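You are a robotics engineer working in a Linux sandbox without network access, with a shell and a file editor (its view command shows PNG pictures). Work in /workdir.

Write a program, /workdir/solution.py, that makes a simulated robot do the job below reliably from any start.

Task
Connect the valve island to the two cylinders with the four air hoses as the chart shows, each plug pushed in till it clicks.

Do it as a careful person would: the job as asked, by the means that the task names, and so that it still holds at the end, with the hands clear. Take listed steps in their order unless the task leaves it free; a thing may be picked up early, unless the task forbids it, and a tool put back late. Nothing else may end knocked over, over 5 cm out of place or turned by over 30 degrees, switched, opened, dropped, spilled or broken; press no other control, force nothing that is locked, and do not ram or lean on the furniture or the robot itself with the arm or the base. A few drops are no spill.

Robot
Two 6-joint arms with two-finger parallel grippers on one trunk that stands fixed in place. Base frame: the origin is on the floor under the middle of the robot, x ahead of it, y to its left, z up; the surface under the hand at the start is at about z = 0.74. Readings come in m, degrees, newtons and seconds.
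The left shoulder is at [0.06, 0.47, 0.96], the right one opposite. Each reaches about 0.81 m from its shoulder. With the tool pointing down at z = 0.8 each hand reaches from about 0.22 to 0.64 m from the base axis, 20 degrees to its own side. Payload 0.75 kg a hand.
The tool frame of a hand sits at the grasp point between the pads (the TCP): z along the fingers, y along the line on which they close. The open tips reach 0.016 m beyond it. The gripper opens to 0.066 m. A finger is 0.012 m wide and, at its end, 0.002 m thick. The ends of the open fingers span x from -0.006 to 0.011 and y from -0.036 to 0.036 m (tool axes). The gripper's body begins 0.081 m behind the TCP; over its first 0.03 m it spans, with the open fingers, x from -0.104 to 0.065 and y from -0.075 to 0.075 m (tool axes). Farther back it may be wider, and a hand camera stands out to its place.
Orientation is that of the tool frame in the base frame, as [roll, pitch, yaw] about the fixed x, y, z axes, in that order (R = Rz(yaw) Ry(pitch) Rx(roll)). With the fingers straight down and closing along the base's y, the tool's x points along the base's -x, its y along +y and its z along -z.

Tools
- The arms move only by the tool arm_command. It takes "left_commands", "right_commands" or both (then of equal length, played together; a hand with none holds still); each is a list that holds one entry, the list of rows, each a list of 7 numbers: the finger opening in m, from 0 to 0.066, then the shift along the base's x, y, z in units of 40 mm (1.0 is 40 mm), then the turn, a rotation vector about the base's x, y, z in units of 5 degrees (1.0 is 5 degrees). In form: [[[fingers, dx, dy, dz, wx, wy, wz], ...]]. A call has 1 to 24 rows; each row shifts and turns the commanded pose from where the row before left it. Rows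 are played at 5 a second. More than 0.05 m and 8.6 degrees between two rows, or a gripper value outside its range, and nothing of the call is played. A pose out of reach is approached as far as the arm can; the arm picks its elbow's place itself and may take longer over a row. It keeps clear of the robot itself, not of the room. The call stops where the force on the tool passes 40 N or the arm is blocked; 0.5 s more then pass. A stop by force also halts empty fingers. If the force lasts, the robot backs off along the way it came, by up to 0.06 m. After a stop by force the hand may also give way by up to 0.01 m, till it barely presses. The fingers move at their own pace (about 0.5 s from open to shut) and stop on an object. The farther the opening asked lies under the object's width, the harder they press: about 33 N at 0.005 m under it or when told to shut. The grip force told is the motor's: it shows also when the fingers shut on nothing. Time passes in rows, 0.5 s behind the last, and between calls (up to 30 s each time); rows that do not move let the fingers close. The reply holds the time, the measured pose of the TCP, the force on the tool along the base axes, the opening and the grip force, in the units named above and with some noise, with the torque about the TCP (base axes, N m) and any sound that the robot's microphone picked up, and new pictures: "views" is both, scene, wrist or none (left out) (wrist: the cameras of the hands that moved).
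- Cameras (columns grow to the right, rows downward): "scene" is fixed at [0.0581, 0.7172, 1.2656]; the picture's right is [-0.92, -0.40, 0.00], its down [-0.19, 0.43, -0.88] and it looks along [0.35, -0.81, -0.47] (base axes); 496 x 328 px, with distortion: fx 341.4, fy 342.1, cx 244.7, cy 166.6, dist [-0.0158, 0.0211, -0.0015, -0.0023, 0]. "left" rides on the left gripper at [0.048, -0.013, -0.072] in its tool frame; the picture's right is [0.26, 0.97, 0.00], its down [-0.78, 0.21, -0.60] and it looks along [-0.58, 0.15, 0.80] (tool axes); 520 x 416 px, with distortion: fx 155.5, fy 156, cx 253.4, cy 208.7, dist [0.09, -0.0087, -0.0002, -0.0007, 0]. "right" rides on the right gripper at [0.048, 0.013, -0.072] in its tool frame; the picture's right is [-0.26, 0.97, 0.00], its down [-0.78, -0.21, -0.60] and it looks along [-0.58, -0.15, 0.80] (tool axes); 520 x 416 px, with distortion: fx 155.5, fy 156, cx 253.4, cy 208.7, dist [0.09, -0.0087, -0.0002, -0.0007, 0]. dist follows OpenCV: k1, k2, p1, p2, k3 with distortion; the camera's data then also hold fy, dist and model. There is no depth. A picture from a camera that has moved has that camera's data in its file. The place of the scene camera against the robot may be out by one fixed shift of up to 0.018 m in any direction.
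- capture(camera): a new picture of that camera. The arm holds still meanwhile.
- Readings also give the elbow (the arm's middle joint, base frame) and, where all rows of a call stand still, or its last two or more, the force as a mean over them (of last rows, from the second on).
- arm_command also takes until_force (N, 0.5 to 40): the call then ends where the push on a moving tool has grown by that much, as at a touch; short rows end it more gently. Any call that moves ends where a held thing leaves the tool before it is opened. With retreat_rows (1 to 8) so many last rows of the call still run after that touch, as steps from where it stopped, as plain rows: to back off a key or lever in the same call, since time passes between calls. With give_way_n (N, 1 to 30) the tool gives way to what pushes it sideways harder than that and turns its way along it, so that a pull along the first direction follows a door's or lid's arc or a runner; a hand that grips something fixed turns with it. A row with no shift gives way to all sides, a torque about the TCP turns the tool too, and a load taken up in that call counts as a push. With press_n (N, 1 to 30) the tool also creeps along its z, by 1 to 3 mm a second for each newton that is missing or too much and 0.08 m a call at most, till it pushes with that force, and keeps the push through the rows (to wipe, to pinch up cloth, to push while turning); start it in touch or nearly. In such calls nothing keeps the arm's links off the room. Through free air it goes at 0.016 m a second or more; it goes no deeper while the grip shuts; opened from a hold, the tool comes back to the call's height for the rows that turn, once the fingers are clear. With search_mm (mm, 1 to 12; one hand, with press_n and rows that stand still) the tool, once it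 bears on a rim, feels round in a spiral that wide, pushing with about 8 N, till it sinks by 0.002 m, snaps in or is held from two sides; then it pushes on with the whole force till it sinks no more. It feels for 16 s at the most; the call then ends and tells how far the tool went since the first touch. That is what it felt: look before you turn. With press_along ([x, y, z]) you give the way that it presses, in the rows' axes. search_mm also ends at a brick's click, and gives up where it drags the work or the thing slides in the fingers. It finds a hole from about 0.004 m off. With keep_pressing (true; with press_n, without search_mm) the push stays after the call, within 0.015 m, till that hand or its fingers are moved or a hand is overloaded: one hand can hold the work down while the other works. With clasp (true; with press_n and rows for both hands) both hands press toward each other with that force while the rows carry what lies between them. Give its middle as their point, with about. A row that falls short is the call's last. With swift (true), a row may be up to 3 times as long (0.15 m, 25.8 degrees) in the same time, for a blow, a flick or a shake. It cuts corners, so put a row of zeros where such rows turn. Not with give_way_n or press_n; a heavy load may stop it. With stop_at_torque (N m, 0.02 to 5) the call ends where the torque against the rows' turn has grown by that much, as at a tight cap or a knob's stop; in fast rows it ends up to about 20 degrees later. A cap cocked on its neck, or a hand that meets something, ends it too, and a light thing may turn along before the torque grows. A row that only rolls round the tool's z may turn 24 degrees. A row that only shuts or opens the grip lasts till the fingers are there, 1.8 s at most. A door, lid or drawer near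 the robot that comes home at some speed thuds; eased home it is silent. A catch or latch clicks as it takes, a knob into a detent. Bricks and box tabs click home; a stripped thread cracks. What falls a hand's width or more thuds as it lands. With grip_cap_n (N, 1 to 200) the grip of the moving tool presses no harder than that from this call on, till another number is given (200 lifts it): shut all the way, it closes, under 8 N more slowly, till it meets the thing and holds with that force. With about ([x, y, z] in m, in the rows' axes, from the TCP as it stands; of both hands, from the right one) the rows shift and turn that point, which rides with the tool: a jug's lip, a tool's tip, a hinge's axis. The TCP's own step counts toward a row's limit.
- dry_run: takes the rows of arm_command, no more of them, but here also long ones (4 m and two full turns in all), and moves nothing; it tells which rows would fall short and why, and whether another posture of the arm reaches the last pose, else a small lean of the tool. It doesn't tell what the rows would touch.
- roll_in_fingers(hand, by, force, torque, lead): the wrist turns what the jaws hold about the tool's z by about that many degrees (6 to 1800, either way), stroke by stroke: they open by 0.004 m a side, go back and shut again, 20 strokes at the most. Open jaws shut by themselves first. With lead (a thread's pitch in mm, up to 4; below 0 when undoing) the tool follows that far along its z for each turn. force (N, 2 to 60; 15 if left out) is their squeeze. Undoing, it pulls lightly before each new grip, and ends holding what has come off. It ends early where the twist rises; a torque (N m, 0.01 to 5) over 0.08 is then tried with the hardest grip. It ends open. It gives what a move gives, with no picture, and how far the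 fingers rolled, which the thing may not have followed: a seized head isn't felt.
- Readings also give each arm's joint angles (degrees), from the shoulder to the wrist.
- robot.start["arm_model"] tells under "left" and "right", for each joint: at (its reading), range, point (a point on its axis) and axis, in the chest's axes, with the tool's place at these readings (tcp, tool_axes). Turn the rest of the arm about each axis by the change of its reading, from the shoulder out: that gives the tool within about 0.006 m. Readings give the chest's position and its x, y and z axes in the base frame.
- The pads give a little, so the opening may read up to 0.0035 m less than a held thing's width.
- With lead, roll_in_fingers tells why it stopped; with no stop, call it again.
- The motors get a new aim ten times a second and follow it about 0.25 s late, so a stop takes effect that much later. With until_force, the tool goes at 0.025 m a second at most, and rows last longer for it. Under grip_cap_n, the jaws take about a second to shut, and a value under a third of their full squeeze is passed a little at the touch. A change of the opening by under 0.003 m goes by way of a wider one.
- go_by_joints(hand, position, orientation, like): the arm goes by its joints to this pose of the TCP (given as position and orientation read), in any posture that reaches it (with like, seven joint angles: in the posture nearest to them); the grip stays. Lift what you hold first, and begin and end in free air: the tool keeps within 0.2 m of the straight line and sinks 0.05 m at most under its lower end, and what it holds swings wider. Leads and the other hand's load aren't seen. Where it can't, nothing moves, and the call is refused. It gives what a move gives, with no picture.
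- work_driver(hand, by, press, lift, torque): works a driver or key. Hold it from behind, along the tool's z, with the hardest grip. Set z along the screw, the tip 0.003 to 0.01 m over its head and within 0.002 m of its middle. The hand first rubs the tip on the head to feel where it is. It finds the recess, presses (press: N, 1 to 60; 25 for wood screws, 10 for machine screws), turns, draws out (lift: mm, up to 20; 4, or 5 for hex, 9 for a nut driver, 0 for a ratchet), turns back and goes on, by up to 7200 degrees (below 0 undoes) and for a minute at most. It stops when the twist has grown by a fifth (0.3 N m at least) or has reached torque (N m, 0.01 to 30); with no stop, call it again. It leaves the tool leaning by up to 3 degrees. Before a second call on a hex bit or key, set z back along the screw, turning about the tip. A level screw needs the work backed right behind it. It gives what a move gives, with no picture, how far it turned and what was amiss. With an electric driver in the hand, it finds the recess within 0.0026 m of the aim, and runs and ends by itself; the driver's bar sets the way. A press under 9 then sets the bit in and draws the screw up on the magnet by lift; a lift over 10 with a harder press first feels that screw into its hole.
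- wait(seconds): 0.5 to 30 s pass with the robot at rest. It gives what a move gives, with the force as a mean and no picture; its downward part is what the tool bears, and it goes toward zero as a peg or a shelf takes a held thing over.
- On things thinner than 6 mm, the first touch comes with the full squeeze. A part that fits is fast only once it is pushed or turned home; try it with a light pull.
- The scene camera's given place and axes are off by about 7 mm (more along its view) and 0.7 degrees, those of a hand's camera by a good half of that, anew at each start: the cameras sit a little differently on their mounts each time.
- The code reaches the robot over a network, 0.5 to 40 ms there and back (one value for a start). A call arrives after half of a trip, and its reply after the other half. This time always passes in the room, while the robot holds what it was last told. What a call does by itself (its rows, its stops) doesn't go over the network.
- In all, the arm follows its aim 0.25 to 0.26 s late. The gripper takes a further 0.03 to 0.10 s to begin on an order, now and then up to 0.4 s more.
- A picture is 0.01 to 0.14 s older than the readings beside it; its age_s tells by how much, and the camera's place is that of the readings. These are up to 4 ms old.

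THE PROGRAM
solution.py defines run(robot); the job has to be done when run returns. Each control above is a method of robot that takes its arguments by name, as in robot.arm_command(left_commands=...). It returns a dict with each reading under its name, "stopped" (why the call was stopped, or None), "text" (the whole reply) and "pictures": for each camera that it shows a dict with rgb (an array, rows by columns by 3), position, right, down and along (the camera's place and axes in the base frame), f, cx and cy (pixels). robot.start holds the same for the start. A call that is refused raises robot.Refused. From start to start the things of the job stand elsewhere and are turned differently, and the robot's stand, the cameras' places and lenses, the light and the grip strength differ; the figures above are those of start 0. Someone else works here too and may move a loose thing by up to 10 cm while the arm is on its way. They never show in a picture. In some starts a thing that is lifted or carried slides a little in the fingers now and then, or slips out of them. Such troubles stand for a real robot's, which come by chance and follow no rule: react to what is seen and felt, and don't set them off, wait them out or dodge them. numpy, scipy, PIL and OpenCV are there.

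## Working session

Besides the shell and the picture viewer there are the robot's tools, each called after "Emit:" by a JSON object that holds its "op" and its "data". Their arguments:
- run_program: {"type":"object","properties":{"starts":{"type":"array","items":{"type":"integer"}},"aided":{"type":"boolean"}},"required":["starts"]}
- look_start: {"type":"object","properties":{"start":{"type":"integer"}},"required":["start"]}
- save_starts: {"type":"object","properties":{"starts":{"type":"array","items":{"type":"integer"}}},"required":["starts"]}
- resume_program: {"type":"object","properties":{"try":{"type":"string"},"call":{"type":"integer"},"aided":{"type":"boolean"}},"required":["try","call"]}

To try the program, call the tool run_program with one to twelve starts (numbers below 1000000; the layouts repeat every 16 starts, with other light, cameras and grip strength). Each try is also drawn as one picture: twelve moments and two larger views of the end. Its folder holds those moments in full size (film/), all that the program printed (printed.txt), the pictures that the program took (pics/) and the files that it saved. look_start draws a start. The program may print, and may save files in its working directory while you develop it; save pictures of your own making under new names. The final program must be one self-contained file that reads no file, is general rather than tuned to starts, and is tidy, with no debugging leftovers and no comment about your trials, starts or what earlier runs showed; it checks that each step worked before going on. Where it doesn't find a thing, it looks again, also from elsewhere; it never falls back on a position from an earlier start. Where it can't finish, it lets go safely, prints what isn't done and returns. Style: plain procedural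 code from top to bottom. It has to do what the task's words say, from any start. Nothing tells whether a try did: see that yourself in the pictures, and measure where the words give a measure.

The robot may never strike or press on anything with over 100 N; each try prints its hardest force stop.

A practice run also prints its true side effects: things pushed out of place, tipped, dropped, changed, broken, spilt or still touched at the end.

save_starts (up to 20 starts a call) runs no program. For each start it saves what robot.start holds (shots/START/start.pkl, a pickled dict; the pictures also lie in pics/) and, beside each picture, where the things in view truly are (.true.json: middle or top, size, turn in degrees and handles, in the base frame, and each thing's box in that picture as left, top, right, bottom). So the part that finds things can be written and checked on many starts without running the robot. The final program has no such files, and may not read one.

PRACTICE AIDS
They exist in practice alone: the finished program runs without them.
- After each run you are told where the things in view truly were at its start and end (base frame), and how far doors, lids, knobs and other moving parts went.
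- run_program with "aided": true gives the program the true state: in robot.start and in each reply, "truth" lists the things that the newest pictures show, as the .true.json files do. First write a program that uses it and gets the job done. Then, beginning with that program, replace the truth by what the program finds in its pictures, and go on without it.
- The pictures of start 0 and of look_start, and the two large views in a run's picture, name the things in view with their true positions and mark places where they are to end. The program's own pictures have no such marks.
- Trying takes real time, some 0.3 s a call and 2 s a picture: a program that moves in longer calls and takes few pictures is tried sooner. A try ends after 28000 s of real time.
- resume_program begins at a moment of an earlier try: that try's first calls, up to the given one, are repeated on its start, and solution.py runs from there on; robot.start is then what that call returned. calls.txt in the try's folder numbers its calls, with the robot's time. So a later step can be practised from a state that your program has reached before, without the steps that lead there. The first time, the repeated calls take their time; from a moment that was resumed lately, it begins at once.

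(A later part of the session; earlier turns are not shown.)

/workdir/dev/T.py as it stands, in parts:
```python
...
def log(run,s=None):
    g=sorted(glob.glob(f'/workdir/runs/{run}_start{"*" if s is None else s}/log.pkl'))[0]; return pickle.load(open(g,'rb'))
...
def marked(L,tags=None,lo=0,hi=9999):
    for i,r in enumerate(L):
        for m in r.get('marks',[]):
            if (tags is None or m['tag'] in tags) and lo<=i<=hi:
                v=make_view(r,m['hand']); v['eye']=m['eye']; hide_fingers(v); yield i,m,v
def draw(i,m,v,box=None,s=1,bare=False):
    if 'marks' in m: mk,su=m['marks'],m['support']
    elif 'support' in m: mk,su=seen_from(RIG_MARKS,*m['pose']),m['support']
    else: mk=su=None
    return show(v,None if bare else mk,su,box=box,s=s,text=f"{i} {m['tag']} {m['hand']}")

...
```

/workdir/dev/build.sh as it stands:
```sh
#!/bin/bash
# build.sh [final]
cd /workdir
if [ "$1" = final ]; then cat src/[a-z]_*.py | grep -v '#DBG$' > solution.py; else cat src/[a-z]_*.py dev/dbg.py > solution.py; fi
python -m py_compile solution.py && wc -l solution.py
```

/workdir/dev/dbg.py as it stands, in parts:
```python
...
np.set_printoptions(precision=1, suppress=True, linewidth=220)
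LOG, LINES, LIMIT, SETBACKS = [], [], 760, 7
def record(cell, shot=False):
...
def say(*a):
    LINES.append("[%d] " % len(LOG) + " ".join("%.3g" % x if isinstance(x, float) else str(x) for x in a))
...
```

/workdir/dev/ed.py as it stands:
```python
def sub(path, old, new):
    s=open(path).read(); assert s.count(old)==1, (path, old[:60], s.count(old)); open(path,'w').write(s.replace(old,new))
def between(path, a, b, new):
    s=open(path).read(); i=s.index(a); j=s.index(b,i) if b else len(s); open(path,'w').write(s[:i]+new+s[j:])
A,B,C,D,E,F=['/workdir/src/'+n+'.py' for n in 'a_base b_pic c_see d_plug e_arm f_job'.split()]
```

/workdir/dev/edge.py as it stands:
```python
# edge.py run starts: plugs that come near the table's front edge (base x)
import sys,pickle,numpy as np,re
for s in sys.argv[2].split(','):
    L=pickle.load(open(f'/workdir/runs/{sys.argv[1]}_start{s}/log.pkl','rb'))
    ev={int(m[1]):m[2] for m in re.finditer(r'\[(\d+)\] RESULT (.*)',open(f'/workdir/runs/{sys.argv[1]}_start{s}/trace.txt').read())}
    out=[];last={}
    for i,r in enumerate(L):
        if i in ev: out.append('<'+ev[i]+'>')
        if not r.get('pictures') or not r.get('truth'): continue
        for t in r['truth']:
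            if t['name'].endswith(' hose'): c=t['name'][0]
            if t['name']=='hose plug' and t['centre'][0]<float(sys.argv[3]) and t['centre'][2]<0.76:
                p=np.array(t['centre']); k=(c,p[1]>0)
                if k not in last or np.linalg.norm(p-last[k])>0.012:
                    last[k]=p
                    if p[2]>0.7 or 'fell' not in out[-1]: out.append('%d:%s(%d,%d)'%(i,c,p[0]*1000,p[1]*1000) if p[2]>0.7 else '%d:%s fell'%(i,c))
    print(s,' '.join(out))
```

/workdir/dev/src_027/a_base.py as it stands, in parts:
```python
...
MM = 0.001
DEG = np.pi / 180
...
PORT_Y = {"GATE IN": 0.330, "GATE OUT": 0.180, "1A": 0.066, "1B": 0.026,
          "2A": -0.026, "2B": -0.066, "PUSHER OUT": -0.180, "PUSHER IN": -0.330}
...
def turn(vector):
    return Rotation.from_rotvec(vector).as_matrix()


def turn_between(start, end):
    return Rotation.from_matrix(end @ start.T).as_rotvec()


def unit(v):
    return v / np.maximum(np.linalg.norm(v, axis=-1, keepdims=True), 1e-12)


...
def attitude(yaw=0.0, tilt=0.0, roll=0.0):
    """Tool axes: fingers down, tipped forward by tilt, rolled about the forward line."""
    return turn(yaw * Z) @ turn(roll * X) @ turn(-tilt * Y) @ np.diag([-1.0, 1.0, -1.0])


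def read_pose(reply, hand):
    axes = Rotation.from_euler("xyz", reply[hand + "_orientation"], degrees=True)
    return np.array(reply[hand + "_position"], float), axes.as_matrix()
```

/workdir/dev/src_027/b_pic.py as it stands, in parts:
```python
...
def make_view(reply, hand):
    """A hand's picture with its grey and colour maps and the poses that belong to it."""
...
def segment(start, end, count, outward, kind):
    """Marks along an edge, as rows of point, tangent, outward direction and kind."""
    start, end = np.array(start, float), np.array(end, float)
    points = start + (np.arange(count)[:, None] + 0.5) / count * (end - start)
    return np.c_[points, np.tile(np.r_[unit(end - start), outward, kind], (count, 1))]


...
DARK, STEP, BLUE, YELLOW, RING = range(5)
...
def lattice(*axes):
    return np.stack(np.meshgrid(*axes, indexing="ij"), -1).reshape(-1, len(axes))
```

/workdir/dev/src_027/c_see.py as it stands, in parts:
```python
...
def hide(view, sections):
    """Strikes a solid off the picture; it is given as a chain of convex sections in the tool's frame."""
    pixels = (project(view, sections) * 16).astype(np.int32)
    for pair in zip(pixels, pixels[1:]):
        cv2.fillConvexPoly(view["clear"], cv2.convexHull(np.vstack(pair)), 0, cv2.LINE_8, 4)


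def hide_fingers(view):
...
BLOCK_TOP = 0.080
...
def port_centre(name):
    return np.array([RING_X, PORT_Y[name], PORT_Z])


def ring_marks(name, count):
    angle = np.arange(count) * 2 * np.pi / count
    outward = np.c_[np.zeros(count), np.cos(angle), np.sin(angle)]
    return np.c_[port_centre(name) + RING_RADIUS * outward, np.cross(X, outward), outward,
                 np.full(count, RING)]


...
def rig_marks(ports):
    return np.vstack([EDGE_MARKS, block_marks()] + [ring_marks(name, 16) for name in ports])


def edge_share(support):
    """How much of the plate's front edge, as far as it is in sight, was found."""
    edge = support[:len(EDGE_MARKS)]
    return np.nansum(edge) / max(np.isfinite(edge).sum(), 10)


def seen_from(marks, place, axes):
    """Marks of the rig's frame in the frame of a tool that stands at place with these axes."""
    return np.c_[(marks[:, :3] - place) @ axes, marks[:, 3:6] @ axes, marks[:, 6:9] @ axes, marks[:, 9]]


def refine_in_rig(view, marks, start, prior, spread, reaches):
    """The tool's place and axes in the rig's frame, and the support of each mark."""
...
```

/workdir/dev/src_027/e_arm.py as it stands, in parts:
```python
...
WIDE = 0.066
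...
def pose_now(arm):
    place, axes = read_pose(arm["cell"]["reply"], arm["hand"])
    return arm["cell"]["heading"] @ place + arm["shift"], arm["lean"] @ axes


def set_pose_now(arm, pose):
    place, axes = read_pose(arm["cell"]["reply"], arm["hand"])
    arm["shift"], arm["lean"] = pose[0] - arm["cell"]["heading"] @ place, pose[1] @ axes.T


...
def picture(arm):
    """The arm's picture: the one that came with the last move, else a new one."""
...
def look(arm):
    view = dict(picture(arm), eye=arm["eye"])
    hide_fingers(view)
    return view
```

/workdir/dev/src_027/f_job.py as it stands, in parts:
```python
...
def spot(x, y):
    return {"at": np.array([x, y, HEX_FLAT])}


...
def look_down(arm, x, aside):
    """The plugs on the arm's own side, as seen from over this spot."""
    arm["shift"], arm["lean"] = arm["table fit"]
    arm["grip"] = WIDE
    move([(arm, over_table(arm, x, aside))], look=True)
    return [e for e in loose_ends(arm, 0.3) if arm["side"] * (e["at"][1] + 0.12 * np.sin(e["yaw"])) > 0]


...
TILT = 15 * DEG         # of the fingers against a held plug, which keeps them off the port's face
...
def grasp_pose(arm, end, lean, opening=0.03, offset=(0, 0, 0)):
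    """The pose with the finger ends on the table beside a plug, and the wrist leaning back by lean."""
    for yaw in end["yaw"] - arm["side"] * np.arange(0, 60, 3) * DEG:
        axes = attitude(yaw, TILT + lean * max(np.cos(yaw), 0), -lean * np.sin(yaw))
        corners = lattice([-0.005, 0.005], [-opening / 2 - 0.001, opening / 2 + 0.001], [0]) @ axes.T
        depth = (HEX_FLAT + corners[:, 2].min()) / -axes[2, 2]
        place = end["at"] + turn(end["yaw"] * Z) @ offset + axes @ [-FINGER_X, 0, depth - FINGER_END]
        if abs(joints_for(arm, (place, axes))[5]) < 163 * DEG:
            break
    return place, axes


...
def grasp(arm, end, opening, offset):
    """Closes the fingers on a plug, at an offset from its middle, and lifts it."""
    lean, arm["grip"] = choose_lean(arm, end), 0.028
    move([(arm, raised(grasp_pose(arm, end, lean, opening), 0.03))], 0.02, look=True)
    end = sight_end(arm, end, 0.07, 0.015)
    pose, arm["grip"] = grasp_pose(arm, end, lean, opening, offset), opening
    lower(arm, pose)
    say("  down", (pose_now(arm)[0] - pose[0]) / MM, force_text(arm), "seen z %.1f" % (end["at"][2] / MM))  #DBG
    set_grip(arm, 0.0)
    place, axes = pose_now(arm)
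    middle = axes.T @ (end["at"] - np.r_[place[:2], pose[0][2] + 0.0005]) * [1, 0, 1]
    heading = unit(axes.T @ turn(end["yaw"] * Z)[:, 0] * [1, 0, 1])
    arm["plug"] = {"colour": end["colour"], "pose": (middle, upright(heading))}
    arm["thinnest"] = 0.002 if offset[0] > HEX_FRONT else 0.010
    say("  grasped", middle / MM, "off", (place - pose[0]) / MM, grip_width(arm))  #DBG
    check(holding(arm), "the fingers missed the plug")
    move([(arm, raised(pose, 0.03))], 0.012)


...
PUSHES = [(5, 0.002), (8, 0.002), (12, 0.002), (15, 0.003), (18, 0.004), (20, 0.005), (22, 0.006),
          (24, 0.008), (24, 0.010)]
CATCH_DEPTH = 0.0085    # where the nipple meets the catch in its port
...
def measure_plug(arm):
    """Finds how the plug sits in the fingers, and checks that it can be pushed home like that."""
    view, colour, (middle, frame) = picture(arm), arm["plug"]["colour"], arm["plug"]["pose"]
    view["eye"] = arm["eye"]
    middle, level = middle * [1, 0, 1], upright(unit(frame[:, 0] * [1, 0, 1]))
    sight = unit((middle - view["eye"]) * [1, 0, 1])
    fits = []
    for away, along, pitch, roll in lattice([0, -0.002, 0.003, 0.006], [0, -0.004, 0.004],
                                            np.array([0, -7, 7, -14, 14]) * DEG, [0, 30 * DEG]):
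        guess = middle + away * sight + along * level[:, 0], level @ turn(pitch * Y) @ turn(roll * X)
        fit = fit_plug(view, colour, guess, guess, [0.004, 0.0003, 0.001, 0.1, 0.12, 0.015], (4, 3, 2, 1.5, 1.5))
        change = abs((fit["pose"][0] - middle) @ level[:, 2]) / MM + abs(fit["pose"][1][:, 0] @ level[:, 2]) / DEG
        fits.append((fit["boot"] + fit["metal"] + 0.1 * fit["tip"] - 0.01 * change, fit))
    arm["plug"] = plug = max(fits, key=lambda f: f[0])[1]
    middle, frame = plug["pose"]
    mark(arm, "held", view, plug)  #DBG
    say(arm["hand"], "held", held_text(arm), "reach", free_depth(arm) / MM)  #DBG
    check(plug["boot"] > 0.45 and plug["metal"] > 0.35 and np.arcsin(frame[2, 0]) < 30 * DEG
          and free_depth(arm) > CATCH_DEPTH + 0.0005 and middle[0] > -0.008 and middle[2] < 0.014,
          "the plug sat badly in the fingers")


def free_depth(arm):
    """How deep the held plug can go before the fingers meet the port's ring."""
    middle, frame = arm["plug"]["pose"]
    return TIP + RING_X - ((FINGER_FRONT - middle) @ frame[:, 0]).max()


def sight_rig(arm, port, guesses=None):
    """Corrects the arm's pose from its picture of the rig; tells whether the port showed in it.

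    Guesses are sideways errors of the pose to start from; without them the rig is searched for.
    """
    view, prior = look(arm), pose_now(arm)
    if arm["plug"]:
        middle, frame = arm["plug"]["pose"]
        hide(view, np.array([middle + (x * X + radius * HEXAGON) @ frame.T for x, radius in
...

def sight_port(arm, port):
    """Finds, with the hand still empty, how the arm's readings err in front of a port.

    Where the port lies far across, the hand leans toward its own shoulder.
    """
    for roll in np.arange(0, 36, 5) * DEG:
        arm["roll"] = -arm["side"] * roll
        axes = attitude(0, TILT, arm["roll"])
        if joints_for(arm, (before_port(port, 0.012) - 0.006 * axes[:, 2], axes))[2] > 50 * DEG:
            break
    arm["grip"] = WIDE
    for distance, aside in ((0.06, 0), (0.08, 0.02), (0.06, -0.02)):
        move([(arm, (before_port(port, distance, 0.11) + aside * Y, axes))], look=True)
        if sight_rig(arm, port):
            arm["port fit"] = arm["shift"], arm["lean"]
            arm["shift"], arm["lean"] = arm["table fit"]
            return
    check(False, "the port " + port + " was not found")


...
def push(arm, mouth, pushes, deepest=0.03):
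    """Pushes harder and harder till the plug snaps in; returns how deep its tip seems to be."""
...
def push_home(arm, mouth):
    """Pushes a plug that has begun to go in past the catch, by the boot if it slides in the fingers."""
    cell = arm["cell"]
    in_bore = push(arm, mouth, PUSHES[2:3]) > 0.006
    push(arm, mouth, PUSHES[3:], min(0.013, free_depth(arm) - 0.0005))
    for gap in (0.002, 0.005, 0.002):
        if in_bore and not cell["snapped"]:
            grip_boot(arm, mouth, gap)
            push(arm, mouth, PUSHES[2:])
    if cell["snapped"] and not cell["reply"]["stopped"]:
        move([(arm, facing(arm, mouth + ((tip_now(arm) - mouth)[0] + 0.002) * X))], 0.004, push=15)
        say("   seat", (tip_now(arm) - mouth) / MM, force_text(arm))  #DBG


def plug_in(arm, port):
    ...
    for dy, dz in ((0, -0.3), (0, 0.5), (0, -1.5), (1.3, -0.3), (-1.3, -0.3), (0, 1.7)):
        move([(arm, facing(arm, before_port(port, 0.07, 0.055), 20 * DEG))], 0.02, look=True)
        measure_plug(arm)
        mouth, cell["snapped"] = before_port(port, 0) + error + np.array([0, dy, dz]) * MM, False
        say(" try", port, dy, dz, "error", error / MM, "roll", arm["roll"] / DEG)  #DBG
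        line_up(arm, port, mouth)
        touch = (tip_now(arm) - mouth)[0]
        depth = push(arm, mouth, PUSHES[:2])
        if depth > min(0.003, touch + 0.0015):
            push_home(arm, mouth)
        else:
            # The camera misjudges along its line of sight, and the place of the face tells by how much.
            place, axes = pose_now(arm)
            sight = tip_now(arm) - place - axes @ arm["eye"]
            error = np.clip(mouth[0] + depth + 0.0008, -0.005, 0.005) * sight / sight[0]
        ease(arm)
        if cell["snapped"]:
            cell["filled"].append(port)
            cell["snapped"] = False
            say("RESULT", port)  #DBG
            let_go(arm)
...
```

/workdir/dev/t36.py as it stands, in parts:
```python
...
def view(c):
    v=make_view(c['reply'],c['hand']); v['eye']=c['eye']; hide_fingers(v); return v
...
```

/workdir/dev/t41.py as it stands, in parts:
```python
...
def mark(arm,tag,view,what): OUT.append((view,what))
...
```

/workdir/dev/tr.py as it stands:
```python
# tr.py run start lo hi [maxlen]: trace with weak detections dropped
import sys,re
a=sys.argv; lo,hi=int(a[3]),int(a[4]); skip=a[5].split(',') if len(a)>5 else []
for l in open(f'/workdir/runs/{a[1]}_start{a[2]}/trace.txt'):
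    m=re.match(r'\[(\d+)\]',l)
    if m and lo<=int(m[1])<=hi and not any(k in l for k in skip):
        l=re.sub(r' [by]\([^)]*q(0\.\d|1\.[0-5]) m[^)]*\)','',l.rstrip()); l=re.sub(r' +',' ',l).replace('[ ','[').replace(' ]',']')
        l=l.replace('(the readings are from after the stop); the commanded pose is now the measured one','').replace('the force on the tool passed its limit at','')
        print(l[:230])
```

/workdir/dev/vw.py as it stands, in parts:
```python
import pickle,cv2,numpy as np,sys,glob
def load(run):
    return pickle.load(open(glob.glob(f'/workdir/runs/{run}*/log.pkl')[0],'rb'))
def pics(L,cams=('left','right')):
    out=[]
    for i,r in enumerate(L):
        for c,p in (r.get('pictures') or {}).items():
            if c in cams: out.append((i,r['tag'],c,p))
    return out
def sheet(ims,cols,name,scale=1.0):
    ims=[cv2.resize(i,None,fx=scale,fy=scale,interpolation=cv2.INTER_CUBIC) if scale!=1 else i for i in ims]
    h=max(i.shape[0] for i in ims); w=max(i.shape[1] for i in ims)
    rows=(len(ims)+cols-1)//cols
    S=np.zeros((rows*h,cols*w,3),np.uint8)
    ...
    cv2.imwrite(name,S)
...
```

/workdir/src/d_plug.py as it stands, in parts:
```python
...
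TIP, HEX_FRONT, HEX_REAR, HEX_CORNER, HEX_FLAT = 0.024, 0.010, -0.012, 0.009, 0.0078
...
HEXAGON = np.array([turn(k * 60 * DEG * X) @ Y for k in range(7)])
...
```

View /workdir/v/a.png

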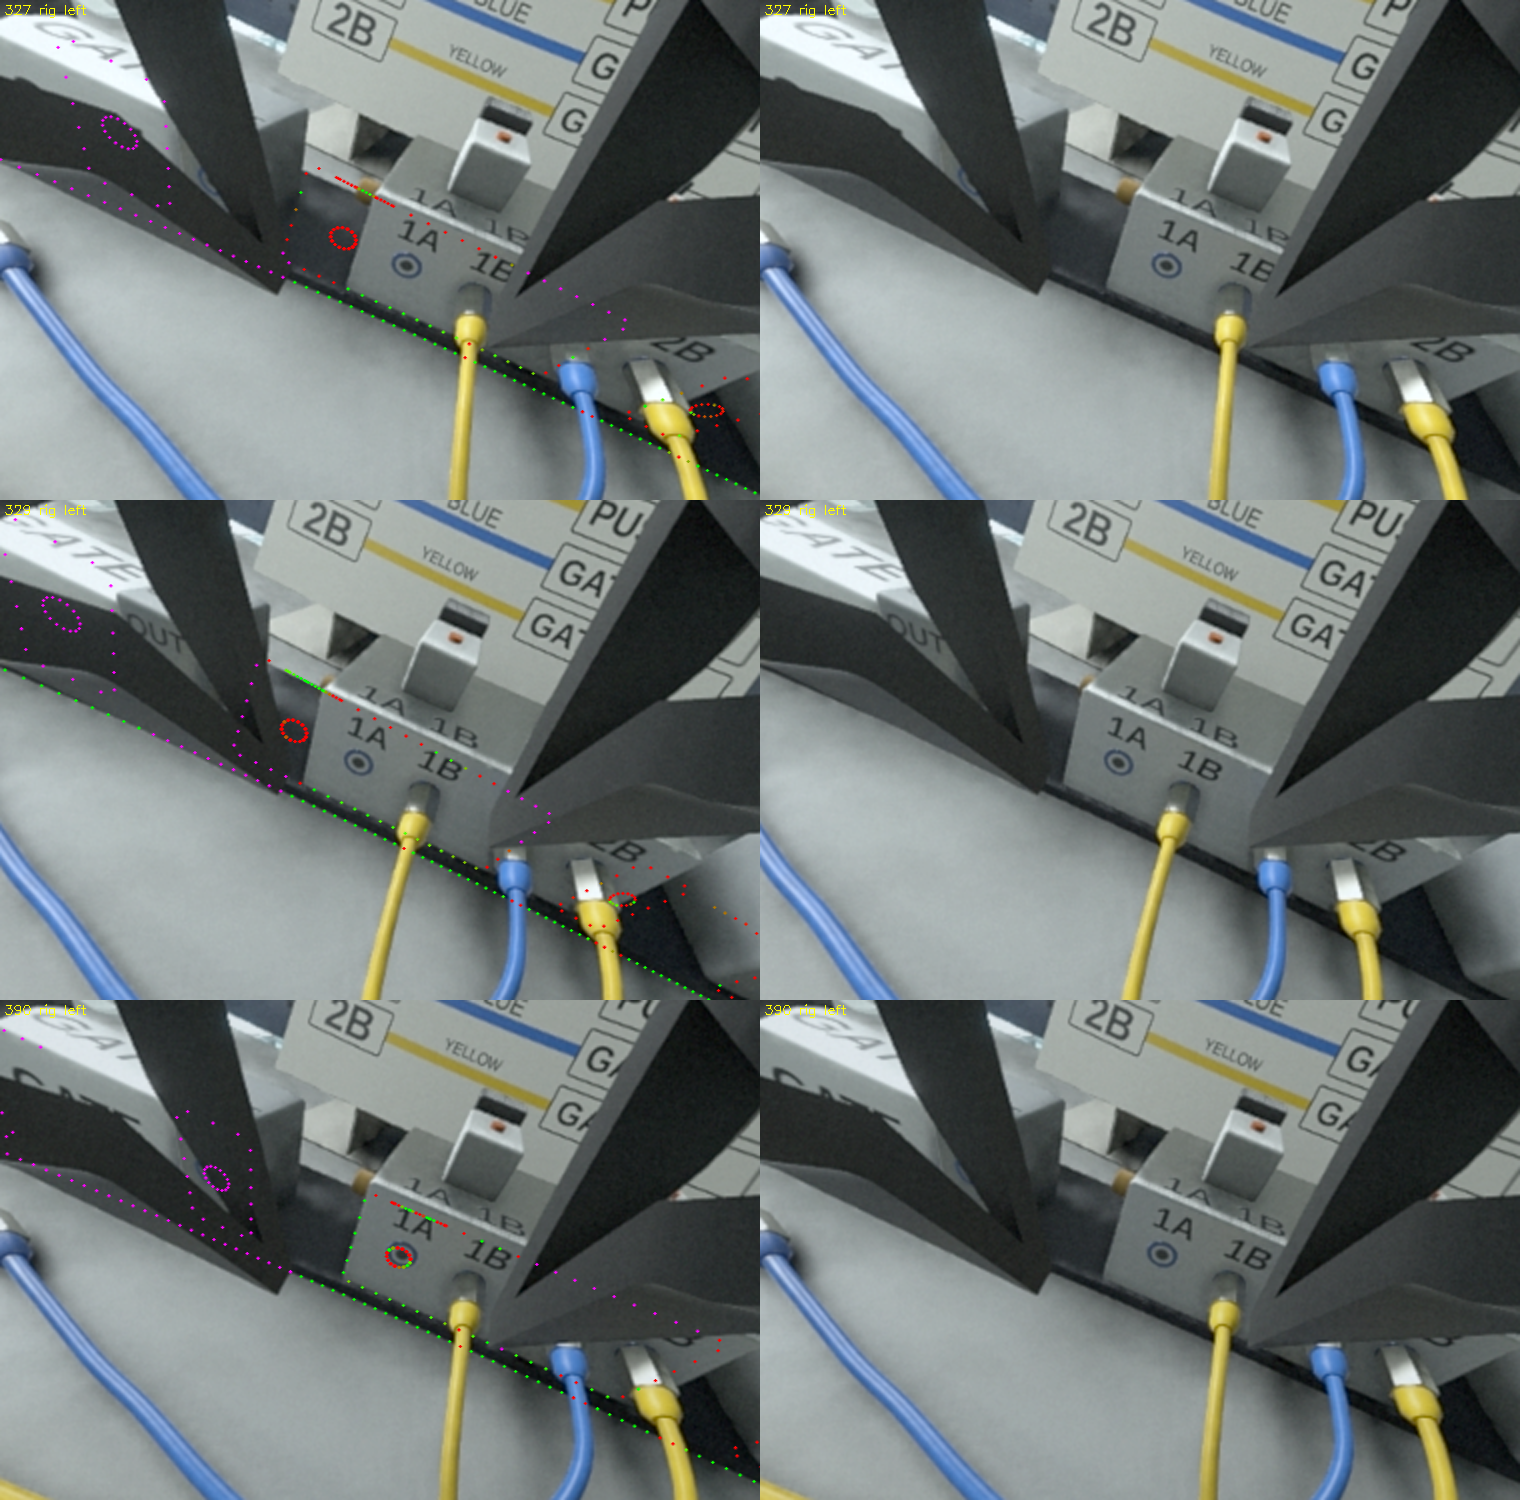

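```bash
cd /workdir; cat > dev/t52.py <<'E'
import sys,time,glob,re; sys.path.insert(0,'dev')
from T import *
from multiprocessing import Pool
if not os.path.exists('dev/ports.pkl'):
    D=[]
    for f in sorted(glob.glob('runs/027_start*')):
        L=pickle.load(open(f+'/log.pkl','rb'))
        for i,r in enumerate(L):
            for m in r['marks']:
                if m['tag']=='rig' and m['guesses'] is None:
                    rr={k:v for k,v in r.items() if k not in('marks','text','truth')}; rr['pictures']={m['hand']:r['pictures'][m['hand']]}
                    D.append((f[5:]+' %d'%i,rr,m))
    pickle.dump(D,open('dev/ports.pkl','wb'))
D=pickle.load(open('dev/ports.pkl','rb'))
def work(k):
    tag,r,m=D[k]; view=make_view(r,m['hand']); view['eye']=m['eye']; hide_fingers(view); prior=m['now']; port=m['port']
    centre, ring = port_centre(port), ring_marks(port, 16)
    top = segment((0, centre[1] - 0.016, BLOCK_TOP), (0, centre[1] + 0.016, BLOCK_TOP), 16, Z, DARK)
    marks = np.vstack([rig_marks([name for name in PORT_Y if name not in m['filled']]), top, ring, ring])
    fits=[]; t=time.process_time()
    for a,b in lattice(np.arange(-18,19,6)*MM,np.arange(-18,19,6)*MM):
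        guess=prior[0]+a*Y+b*unit(X+Z),prior[1]
        fits.append(refine_in_rig(view, marks, guess, guess, [0.01] * 3 + [0.04] * 3, (5, 3, 2, 1.5)))
    sc=[np.nansum(f[1]) - 0.5 * abs(turn_between(prior[1], f[0][1])[1]) / DEG for f in fits]
    pose,su=fits[np.argmax(sc)]
    n=sum(np.linalg.norm(f[0][0]-pose[0])<0.003 for f in fits)
    return tag,port,np.r_[(pose[0]-prior[0])/MM,turn_between(prior[1],pose[1])/DEG],np.r_[(m['fit'][0]-prior[0])/MM,turn_between(prior[1],m['fit'][1])/DEG],np.nansum(su),np.nansum(m['support']),np.nansum(su[-16:])/16,np.nansum(m['support'][-16:])/16,n,time.process_time()-t
if __name__=='__main__':
    np.set_printoptions(precision=1)
    with Pool(2) as p: R=p.map(work,range(len(D)))
    for r in R:
        if np.abs(r[2]-r[3])[:3].max()>2 or r[6]<0.6: print(r[0][9:],r[1],r[2],r[3],'%d %d %.2f %.2f n%d'%r[4:9])
    A=np.array([r[2] for r in R]); print(len(R),np.percentile(A,[0,5,50,95,100],axis=0),np.mean([r[9] for r in R]),np.percentile([r[8] for r in R],[0,5,50]))
E
python dev/t52.py
```

```text
32 425 PUSHER IN [ 4.  -3.2 -2.5 -1.   0.4  0.2] [ 1.2 -1.6 -2.  -1.8 -0.6 -0.5] 131 129 0.97 0.98 n2
39 233 1A [-1.3  3.2 -5.2  1.  -1.4  0.9] [ 1.3  5.8 -5.8 -0.4 -0.5 -0.1] 196 166 0.98 0.98 n5
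39 287 1A [-1.   3.5 -5.2  1.  -1.3  0.9] [ 2.4  5.5 -5.9 -0.2 -0.1 -0. ] 188 161 0.98 0.99 n5
39 395 PUSHER IN [-5.3  2.  -1.3 -0.1  0.1  0.1] [-8.9  4.6 -0.9 -1.2 -1.  -0.8] 136 136 0.99 0.99 n3
41 529 GATE IN [ 4.   6.7 -0.9 -0.9 -3.6 -0.1] [ 5.5  3.9 -1.2  0.7 -3.1  1.1] 125 131 0.96 0.96 n2
42 30 1B [ 2.2 -2.6 -2.6 -0.8 -2.  -0.1] [ 1.7 -2.3 -0.1 -1.1 -1.4 -0.3] 218 214 0.78 0.99 n4
42 93 2A [ 1.8 -2.9 -3.9  0.5 -1.5 -0.3] [ 0.5 -2.1 -2.2 -0.1 -1.4 -0.7] 157 158 0.50 0.63 n2
42 227 2B [ 2.4 -3.3 -3.6  0.4 -1.2 -0.2] [ 2.3 -3.2 -3.5  0.3 -1.2 -0.2] 161 165 0.57 0.60 n3
42 240 2B [ 2.6 -3.  -3.9  0.4 -1.2 -0.2] [ 2.2 -2.7 -2.8  0.2 -1.  -0.4] 162 163 0.60 0.71 n3
42 257 2B [ 2.2 -3.7 -3.8  0.4 -1.1 -0.2] [ 2.  -3.7 -3.7  0.3 -1.2 -0.2] 165 167 0.58 0.58 n3
42 340 1A [ 4.7 -2.3 -3.2 -0.4 -1.8  0.4] [-3.3 -0.8 -2.  -0.3 -4.5  0.5] 184 134 0.76 0.23 n1
42 364 1A [ 6.  -2.3 -3.1 -0.4 -1.4  0.5] [ -8.5 -23.6   0.7  -9.5  -5.5  -6.7] 184 101 0.79 0.05 n1
42 365 1A [ 2.9 -1.7  1.2 -1.1 -1.7  0.2] [ 8.6 -4.2 -2.1  0.1 -0.7  1.1] 176 178 0.98 0.88 n2
45 437 GATE IN [ 4.4  1.6 -0.9 -0.5 -1.1 -0.1] [ 2.6  4.8 -0.7 -2.3 -1.7 -1.6] 130 128 0.97 0.96 n2
46 30 1B [-6.4  5.  -8.6  0.1 -0.9  1.1] [-8.1  4.3 -5.7  0.7 -0.6  1.6] 199 190 0.82 0.99 n2
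46 113 2A [-1.  -1.  -2.   0.2 -0.3  0.5] [-0.  -1.1  0.4  0.3  0.8  0.6] 201 198 0.72 0.94 n4
46 327 1A [-4.   5.7 -8.3  0.3 -1.5  1.2] [ -8.1 -19.2  -1.5  -6.7  -0.8  -4.3] 134 78 0.71 0.00 n1
46 328 1A [-3.1  5.1 -8.2  0.1 -1.2  0.8] [-10.2 -19.8   0.1  -4.8  -1.   -3.4] 139 81 0.73 0.00 n1
46 329 1A [-4.4  6.5 -7.6 -0.1 -1.5  1.3] [-22.2 -16.8   2.3  -8.9  -4.8  -5.5] 150 105 0.77 0.03 n1
46 340 1A [-4.2  5.7 -8.2  0.2 -1.3  1. ] [-18.3 -27.5   2.2  -3.6  -2.9  -2.3] 126 73 0.71 0.00 n2
46 341 1A [-3.2  5.6 -8.5  0.1 -1.1  0.7] [ -7.3 -21.2  -0.6  -4.9  -0.1  -3.5] 144 79 0.78 0.02 n1
46 342 1A [-3.8  6.7 -8.2 -0.2 -1.4  1.2] [-18.2 -16.2   1.6  -8.2  -3.6  -5. ] 143 100 0.80 0.05 n1
46 351 1A [-2.9  6.3 -8.2 -0.1 -1.1  1. ] [-18.9 -26.5   4.3  -3.8  -2.8  -2.1] 135 84 0.76 0.00 n1
46 352 1A [-3.2  5.3 -8.2  0.1 -1.1  0.7] [ -7.6 -22.6  -0.8  -4.7  -0.3  -3.4] 141 78 0.77 0.01 n1
46 353 1A [-3.9  6.7 -8.3 -0.2 -1.3  1.2] [-14.  -17.9   1.4  -8.5  -2.1  -5.1] 141 100 0.78 0.05 n1
46 364 1A [-3.9  5.8 -8.4  0.2 -1.4  1.2] [ -7.8 -19.7   1.6  -6.1   0.2  -3.6] 137 86 0.74 0.02 n1
46 365 1A [-3.1  5.2 -8.   0.  -1.   0.7] [ -4.7 -17.   -0.2  -6.2   0.9  -4.5] 140 81 0.77 0.00 n1
46 366 1A [-2.4  7.7 -8.3 -0.8 -0.9  0.8] [ -8.1 -14.1   0.4  -8.5  -0.4  -4.8] 146 103 0.79 0.07 n1
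46 377 1A [-4.1  5.2 -8.3  0.4 -1.6  1.3] [ -9.9 -17.6   1.7  -6.4  -0.7  -3.9] 132 80 0.73 0.01 n1
46 378 1A [-3.   5.1 -8.1  0.1 -1.   0.7] [-19.3 -24.    1.5  -2.5  -3.2  -1.7] 137 77 0.78 0.00 n2
46 379 1A [-3.7  7.  -8.  -0.4 -1.3  1.1] [-21.4 -16.1   0.9  -7.9  -4.8  -4.7] 151 114 0.79 0.04 n1
46 390 1A [-3.9  5.5 -8.3  0.2 -1.5  1.2] [-9.1  4.4  4.4  0.3  0.5  1.2] 136 86 0.74 0.23 n1
46 391 1A [-3.6  5.4 -8.3  0.1 -1.2  0.8] [-13.9 -10.5   0.7  -9.   -1.9  -7.3] 139 91 0.75 0.07 n2
46 392 1A [-2.6  7.6 -8.2 -0.6 -1.   0.9] [ -4.  -18.4   0.2  -9.1   0.9  -5.2] 134 98 0.77 0.02 n1
46 404 1A [-4.7  5.3 -8.3  0.5 -1.5  1.2] [-10.6 -19.5  -0.2  -5.9  -1.   -4.2] 127 80 0.71 0.03 n1
46 405 1A [-4.1  5.6 -8.4  0.3 -1.3  1. ] [-16.5 -19.9   1.8  -5.   -2.3  -3.5] 142 83 0.74 0.03 n1
46 406 1A [-4.1  6.6 -8.  -0.1 -1.3  1.2] [ -6.8 -19.    3.4  -8.6   1.1  -5.2] 142 92 0.78 0.04 n1
112 [[-10.   -6.5  -8.6  -1.4  -3.6  -1. ]
 [ -4.7  -5.6  -8.3  -0.9  -2.2  -0.7]
 [ -0.3   0.2  -2.7  -0.2  -0.9   0.1]
 [  6.    6.6   1.3   0.8   0.5   1.2]
 [  7.1   7.7   2.7   1.4   1.1   1.3]] 0.572545694017857 [1. 1. 3.]
```

```bash
cd /workdir; python - <<'E'
exec(open('/workdir/dev/ed.py').read())
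between(F,'def sight_rig(','def sight_port(','''def sight_rig(arm, port, asides, rises=()):
    """Corrects the arm's pose from its picture of the rig; tells whether the port showed in it.

    Asides and rises are errors of the pose to start from, sideways and up the picture.
    """
    view, prior = look(arm), pose_now(arm)
    if arm["plug"]:
        middle, frame = arm["plug"]["pose"]
        hide(view, np.array([middle + (x * X + radius * HEXAGON) @ frame.T for x, radius in
                             ((-TIP, HEX_FLAT), (HEX_FRONT, HEX_CORNER), (HEX_FRONT, 0.003), (TIP, 0.002))]))
    centre, ring = port_centre(port), ring_marks(port, 16)
    top = segment((0, centre[1] - 0.016, BLOCK_TOP), (0, centre[1] + 0.016, BLOCK_TOP), 16, Z, DARK)
    marks = np.vstack([rig_marks([name for name in PORT_Y if name not in arm["cell"]["filled"]]), top, ring, ring])

    def best_fit(guesses, spread):
        fits = [refine_in_rig(view, marks, guess, guess, np.repeat(spread, 3), (5, 3, 2, 1.5)) for guess in guesses]
        return max(fits, key=lambda f: np.nansum(f[1]) - 0.5 * abs(turn_between(prior[1], f[0][1])[1]) / DEG)

    pose, guesses = prior, []
    if len(rises):
        pose, _ = best_fit([(pose[0] + aside * Y + rise * unit(X + Z), pose[1])
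                            for aside, rise in lattice(asides, rises)], [0.01, 0.04])
        asides = [0]
    # A pitch about the port with a shift along the line of sight looks nearly the same.
    for pitch, aside in lattice([0, -3, 3], asides):
        swing = turn(pitch * DEG * Y)
        place, axes = centre + swing @ (pose[0] - centre) + aside * Y, swing @ pose[1]
        guesses.append((place + 0.002 * pitch * unit(centre - place - axes @ view["eye"]), axes))
    pose, support = best_fit(guesses, [0.004, 0.015])
    shown = edge_share(support) > 0.5 and np.nansum(support[-len(ring):]) > 0.3 * len(ring)
    say("  rig", (pose[0] - prior[0]) / MM, turn_between(prior[1], pose[1]) / DEG, "edge", edge_share(support), "ring", np.nansum(support[-16:]) / 16, "all", int(np.nansum(support)))  #DBG
    mark(arm, "rig", view, {"marks": seen_from(marks, *pose), "support": support, "fit": pose, "port": port, "filled": list(arm["cell"]["filled"]), "guesses": None if len(rises) else asides})  #DBG
    if shown:
        set_pose_now(arm, pose)
    return shown


''')
sub(F,'''    arm["grip"] = WIDE
    for distance, aside in ((0.06, 0), (0.08, 0.02), (0.06, -0.02)):''','''    arm["grip"], errors = WIDE, np.arange(-20, 21, 4) * MM
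    for distance, aside in ((0.06, 0), (0.08, 0.02), (0.06, -0.02)):''')
sub(F,"if sight_rig(arm, port):","if sight_rig(arm, port, errors, errors):")
E
cat > dev/t53.py <<'E'
import sys,time,glob,re; sys.path.insert(0,'dev')
import T
from T import *
from multiprocessing import Pool
D=pickle.load(open('dev/ports.pkl','rb'))
def work(k):
    tag,r,m=D[k]; out={}
    def lk(arm):
        view=make_view(r,m['hand']); view['eye']=m['eye']; hide_fingers(view); return view
    T.look=lk; T.pose_now=lambda arm:m['now']; T.set_pose_now=lambda arm,p:out.update(p=p)
    e=np.arange(-20,21,4)*MM; ok=T.sight_rig({'plug':None,'cell':{'filled':m['filled']}},m['port'],e,e); prior=m['now']; pose=out.get('p',prior)
    return tag,m['port'],ok,np.r_[(pose[0]-prior[0])/MM,turn_between(prior[1],pose[1])/DEG],np.r_[(m['fit'][0]-prior[0])/MM,turn_between(prior[1],m['fit'][1])/DEG]
if __name__=='__main__':
    np.set_printoptions(precision=1)
    with Pool(2) as p: R=p.map(work,range(len(D)))
    for r in R:
        if not r[2] or np.abs(r[3]-r[4])[:3].max()>2.5 and r[0][9:13] not in('46 3','46 4'): print(r[0][9:],*r[1:])
    A=np.array([r[3] for r in R]); print(len(R),np.percentile(A,[0,5,50,95,100],axis=0))
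E
python dev/t53.py; for a in "44 31 42" "44 160 170" "45 98 108" "40 354 364" "41 335 345"; do python dev/tr.py 027 $a zzz; echo; done
```

```text
32 425 PUSHER IN True [ 4.1 -3.2 -2.5 -1.   0.4  0.2] [ 1.2 -1.6 -2.  -1.8 -0.6 -0.5]
39 233 1A True [-1.3  3.2 -5.2  1.  -1.4  0.9] [ 1.3  5.8 -5.8 -0.4 -0.5 -0.1]
39 287 1A True [-0.7  3.5 -5.3  1.  -1.2  0.9] [ 2.4  5.5 -5.9 -0.2 -0.1 -0. ]
39 395 PUSHER IN True [-5.3  2.  -1.3 -0.1  0.2  0.1] [-8.9  4.6 -0.9 -1.2 -1.  -0.8]
40 280 GATE OUT True [-1.1 -0.5  1.9  0.8  0.8  0.8] [-4.8  0.1  2.3  0.4 -0.5  0.5]
42 340 1A True [ 5.3 -2.4 -3.4 -0.4 -1.6  0.5] [-3.3 -0.8 -2.  -0.3 -4.5  0.5]
42 341 1A True [ 2.3 -2.2 -1.6 -0.9 -2.8  0.3] [ 8.  -4.1 -2.5  0.  -1.1  1.1]
42 364 1A True [ 5.9 -2.3 -3.1 -0.4 -1.5  0.5] [ -8.5 -23.6   0.7  -9.5  -5.5  -6.7]
45 437 GATE IN True [ 4.4  1.6 -1.  -0.5 -1.1 -0.1] [ 2.6  4.8 -0.7 -2.3 -1.7 -1.6]
112 [[-10.1  -6.5  -8.8  -1.4  -3.1  -1. ]
 [ -4.8  -5.6  -8.4  -0.9  -2.3  -0.7]
 [ -0.4   0.2  -2.7  -0.1  -1.    0.1]
 [  6.    5.9   1.3   0.8   0.7   1.3]
 [  7.5   6.7   2.7   1.4   1.2   1.6]]
[31] left sees y(-224 173 6.5 y96 q2.7 m0.8) y(-187 165 14.4 y-100 q1.7 m0.1)
[33] lower [1.5 0.5 11.9] F[-3 5 2]
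[34] lower [0.8 -0.6 8.6] F[-2 4 3]
[35] lower [0.9 -1.1 5.3] F[-1 3 1]
[36] lower [1.2 -2.2 3.3] F[0 0 4]
[37] lower [1.4 -2.4 1.2] F[3 -4 7]
[38] lower [1.6 -2.3 1.1] F[4 -3 13]
[39] down [1.6 -2.3 1.3] F[0 -1 -2] seen z 6.5
[40] grasped [-3.8 0. 14.8] off [1.7 -2.4 1.5] 0.016

[160] right sees b(-84 -164 9.7 y-58 q2.6 m0.8)
[162] lower [-1. 0.5 12.3] F[-4 -4 2]
[163] lower [-0.8 0.9 9.] F[-3 -4 4]
[164] lower [-0.7 0.9 5.9] F[-4 -4 4]
[165] lower [-0.3 1.3 5.] F[-6 -6 7]
[166] lower [0.4 1.8 4.9] F[-6 -3 12]
[167] down [0.4 2. 5.1] F[0 0 3] seen z 9.7
[168] grasped [-2.5 -0. 11.1] off [0.4 2. 5.3] 0.0164

[98] right sees b(-113 -171 8.4 y-81 q2.3 m0.4)
[100] lower [0.3 1.2 12.6] F[-4 -4 4]
[101] lower [0.6 1.4 9.7] F[-3 -4 2]
[102] lower [1.6 2. 7.7] F[-1 0 4]
[103] lower [1.2 1.8 5.8] F[1 1 2]
[104] lower [0.1 1. 3.] F[3 4 8]
[105] lower [0.3 1. 2.9] F[1 3 14]
[106] down [0. 1.2 3.1] F[2 1 0] seen z 8.4
[107] grasped [-3.1 -0. 11.2] off [0.1 1.9 3.2] 0.0165

[354] right sees y(-194 -360 11.4 y-63 q2.4 m0.4)
[356] lower [1.1 0.3 12.5] F[-2 -2 3]
[357] lower [1.5 1.2 9.3] F[-1 -2 4]
[358] lower [1.6 1.1 6.2] F[0 0 3]
[359] lower [2.3 1.6 4.6] F[0 1 10]
[360] lower [2.4 1.5 4.6] F[-1 1 24]
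[361] down [2.5 2. 4.7] F[-1 1 6] seen z 11.4
[362] grasped [-2.3 -0. 11.] off [2. 2.2 4.6] 0.0165

[335] left sees b(-86 258 14.4 y83 q2.6 m0.8)
[337] lower [-0.7 0.8 10.7] F[-6 4 3]
[338] lower [-0.6 0.6 8.3] F[-6 4 3]
[339] lower [0.1 0.4 5.1] F[-6 3 4]
[340] lower [0.4 0.4 4.6] F[-7 5 10]
[341] lower [0.5 0.3 4.4] F[-9 5 15]
[342] down [0.3 0.2 4.6] F[0 0 4] seen z 14.4
[343] grasped [-1.2 0. 10.8] off [0.9 -0.2 4.5] 0.0165
```

```bash
cd /workdir/dev; python - <<'E'
from T import *
ims=[]
for s,a,b in ((45,98,110),(40,354,365),(44,160,171),(44,31,43)):
    L=log('027',s)
    for i,m,v in marked(L,['ends'],a,a): ims.append(draw(i,m,v,(180,170,340,330),3))
    for i,m,v in marked(L,['held'],b,b): ims.append(draw(i,m,v,(205,170,325,290),4))
    for k in (a,b):
        h=m['hand']; p=read_pose(L[k],h)[0]; t=min([t for t in L[k]['truth'] if t['name']=='hose plug'],key=lambda t:np.linalg.norm(t['centre']-p)); print(s,k,t['centre'],t['tilt'],p*1000)
sheet(ims,4,'/workdir/v/a.png')
E
```

```text
45 98 [0.401, -0.217, 0.748] 90 [ 397.6 -217.3  785.3]
45 110 [0.424, -0.075, 0.802] 72 [425.6 -72.2 813. ]
40 354 [0.279, -0.308, 0.748] 90 [ 280.7 -321.   780.2]
40 365 [0.377, -0.282, 0.795] 69 [ 379.6 -287.3  805.9]
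44 160 [0.383, -0.164, 0.748] 93 [ 383.2 -164.1  790.3]
44 171 [0.376, -0.028, 0.801] 73 [377.1 -27.1 817.6]
44 31 [0.242, 0.17, 0.748] 90 [248.4 171.6 790.4]
44 43 [0.373, 0.027, 0.801] 71 [371.8  24.5 814.7]
```

View /workdir/v/a.png

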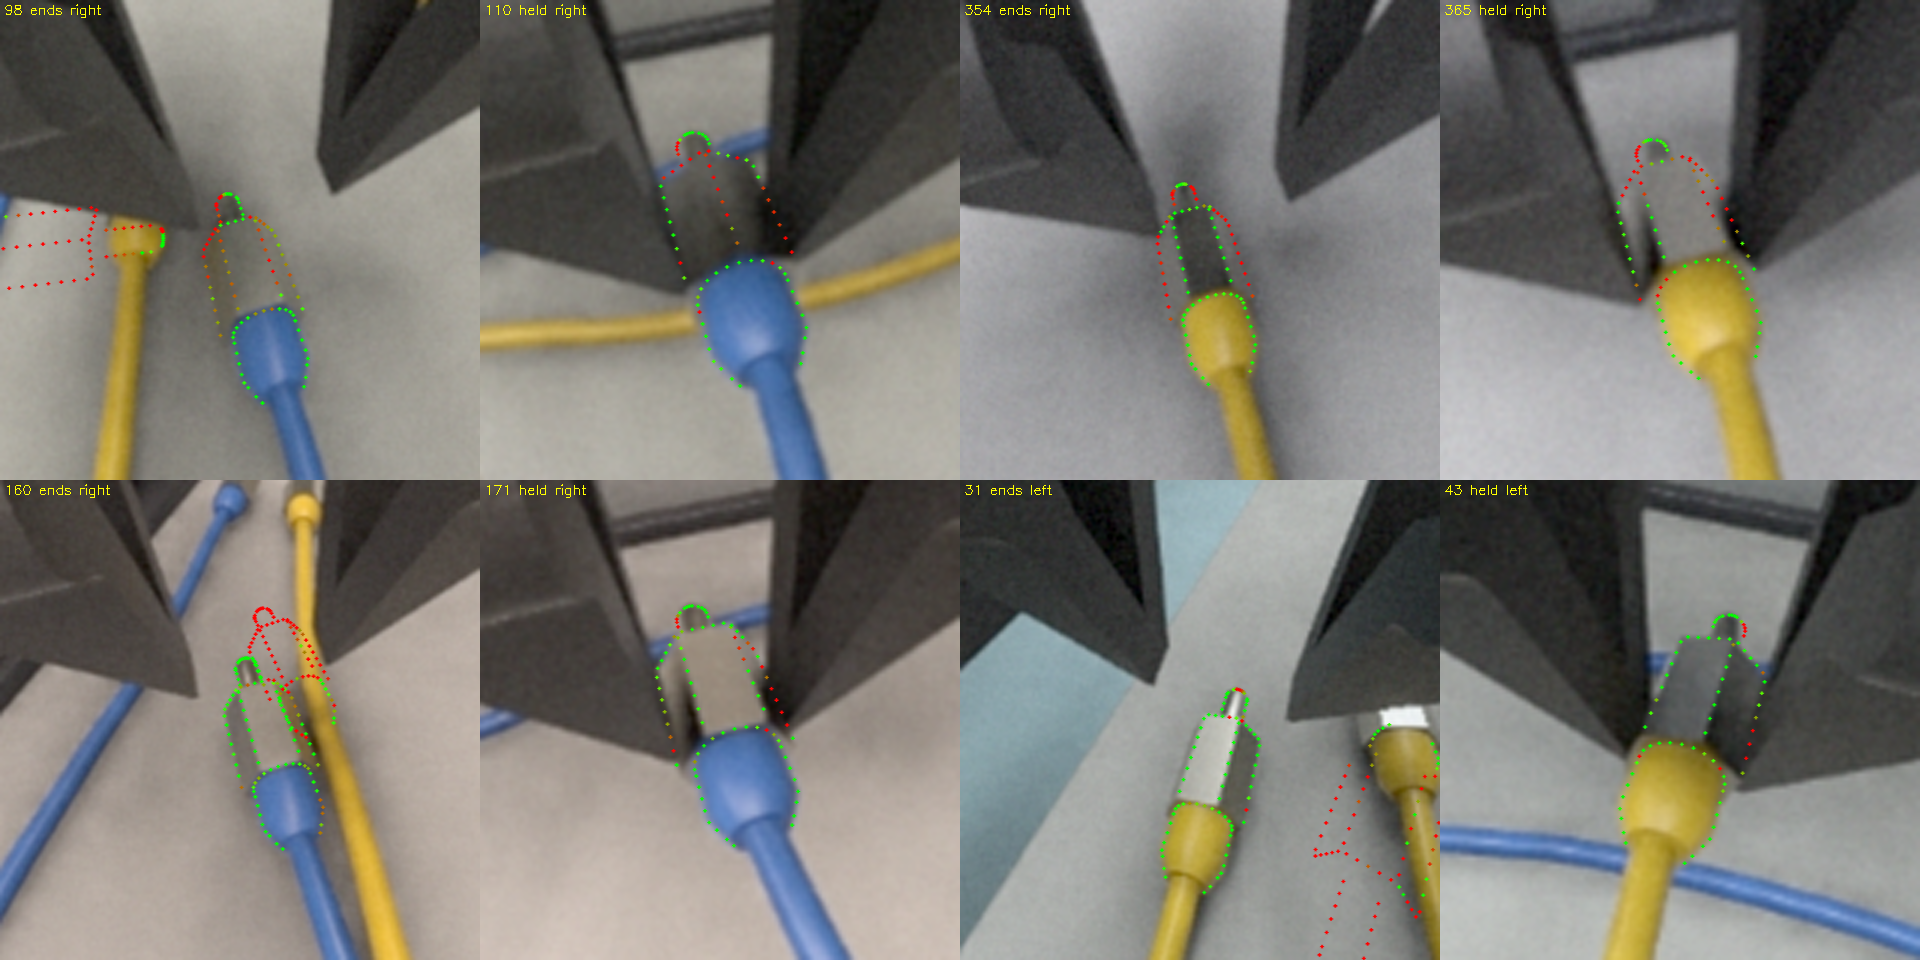

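```bash
cd /workdir; python - <<'E'
exec(open('/workdir/dev/ed.py').read())
sub(F,'''    return {"at": np.array([x, y, HEX_FLAT])}''','''    return {"at": np.array([x, y, HEX_FLAT]), "dip": 0.0}''')
sub(F,'''    for yaw in end["yaw"] - arm["side"] * np.arange(0, 60, 3) * DEG:
        axes = attitude(yaw, TILT + lean * max(np.cos(yaw), 0), -lean * np.sin(yaw))''','''    tilt = TILT - end["dip"] * (abs(end["yaw"]) > 70 * DEG)
    for yaw in end["yaw"] - arm["side"] * np.arange(0, 60, 3) * DEG:
        axes = attitude(yaw, tilt + lean * max(np.cos(yaw), 0), -lean * np.sin(yaw))''')
sub(F,'''axes.T @ turn(end["yaw"] * Z)[:, 0] * [1, 0, 1])''','''axes.T @ turn(end["yaw"] * Z) @ turn(end["dip"] * Y) @ X * [1, 0, 1])''')
sub(F,'''free_depth(arm) > CATCH_DEPTH + 0.0005 and middle[0] > -0.008 and middle[2] < 0.014,
''','''free_depth(arm) > CATCH_DEPTH + 0.0005 and middle[0] > -0.008
          and middle[2] < 0.0145 + 0.001 * arm["cell"]["setbacks"],
''')
sub(F,'''    """Pushes a plug that has begun to go in past the catch, by the boot if it slides in the fingers."""
    cell = arm["cell"]
    in_bore = push(arm, mouth, PUSHES[2:3]) > 0.006
''','''    """Pushes a plug that is in the bore past the catch, by the boot if it slides in the fingers."""
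    cell = arm["cell"]
''')
sub(F,'''        if in_bore and not cell["snapped"]:''','''        if not cell["snapped"]:''')
sub(F,'''        if depth > min(0.003, touch + 0.0015):
            push_home(arm, mouth)
''','''        if depth > min(0.003, touch + 0.0015):
            depth = push(arm, mouth, PUSHES[2:3])
        if cell["snapped"] or depth > max(0.005, touch + 0.0033):
            push_home(arm, mouth)
''')
sub(F,'''"seen z %.1f" % (end["at"][2] / MM))''','''"seen z %.1f" % (end["at"][2] / MM), "dip %.0f" % (end["dip"] / DEG))''')
E
sed -i 's/LIMIT, SETBACKS = \[\], \[\], 760, 7/LIMIT, SETBACKS = [], [], 1000, 10/' dev/dbg.py; dev/build.sh; python dev/edge.py 027 42,47,46,41 0.28 | tail -30
```

```text
1349 solution.py
42 0:b(262,289) <1B> <2A> <2B> <1A> <GATE OUT> 615:y(275,-325) 634:y(267,-315)
47 0:y(238,383) 31:y(277,-408) 45:y(258,-430) 45:y(237,365) 49:y(266,-439) <1B> 132:y(266,-397) <2A>
46 0:y(263,170) 0:y(278,-410) 17:y(262,69) <1B> 154:y(277,-500) <2A> <2B>
41 <1B> <2A> <2B> <1A> <GATE OUT> <PUSHER OUT> <PUSHER IN> <GATE IN>
```

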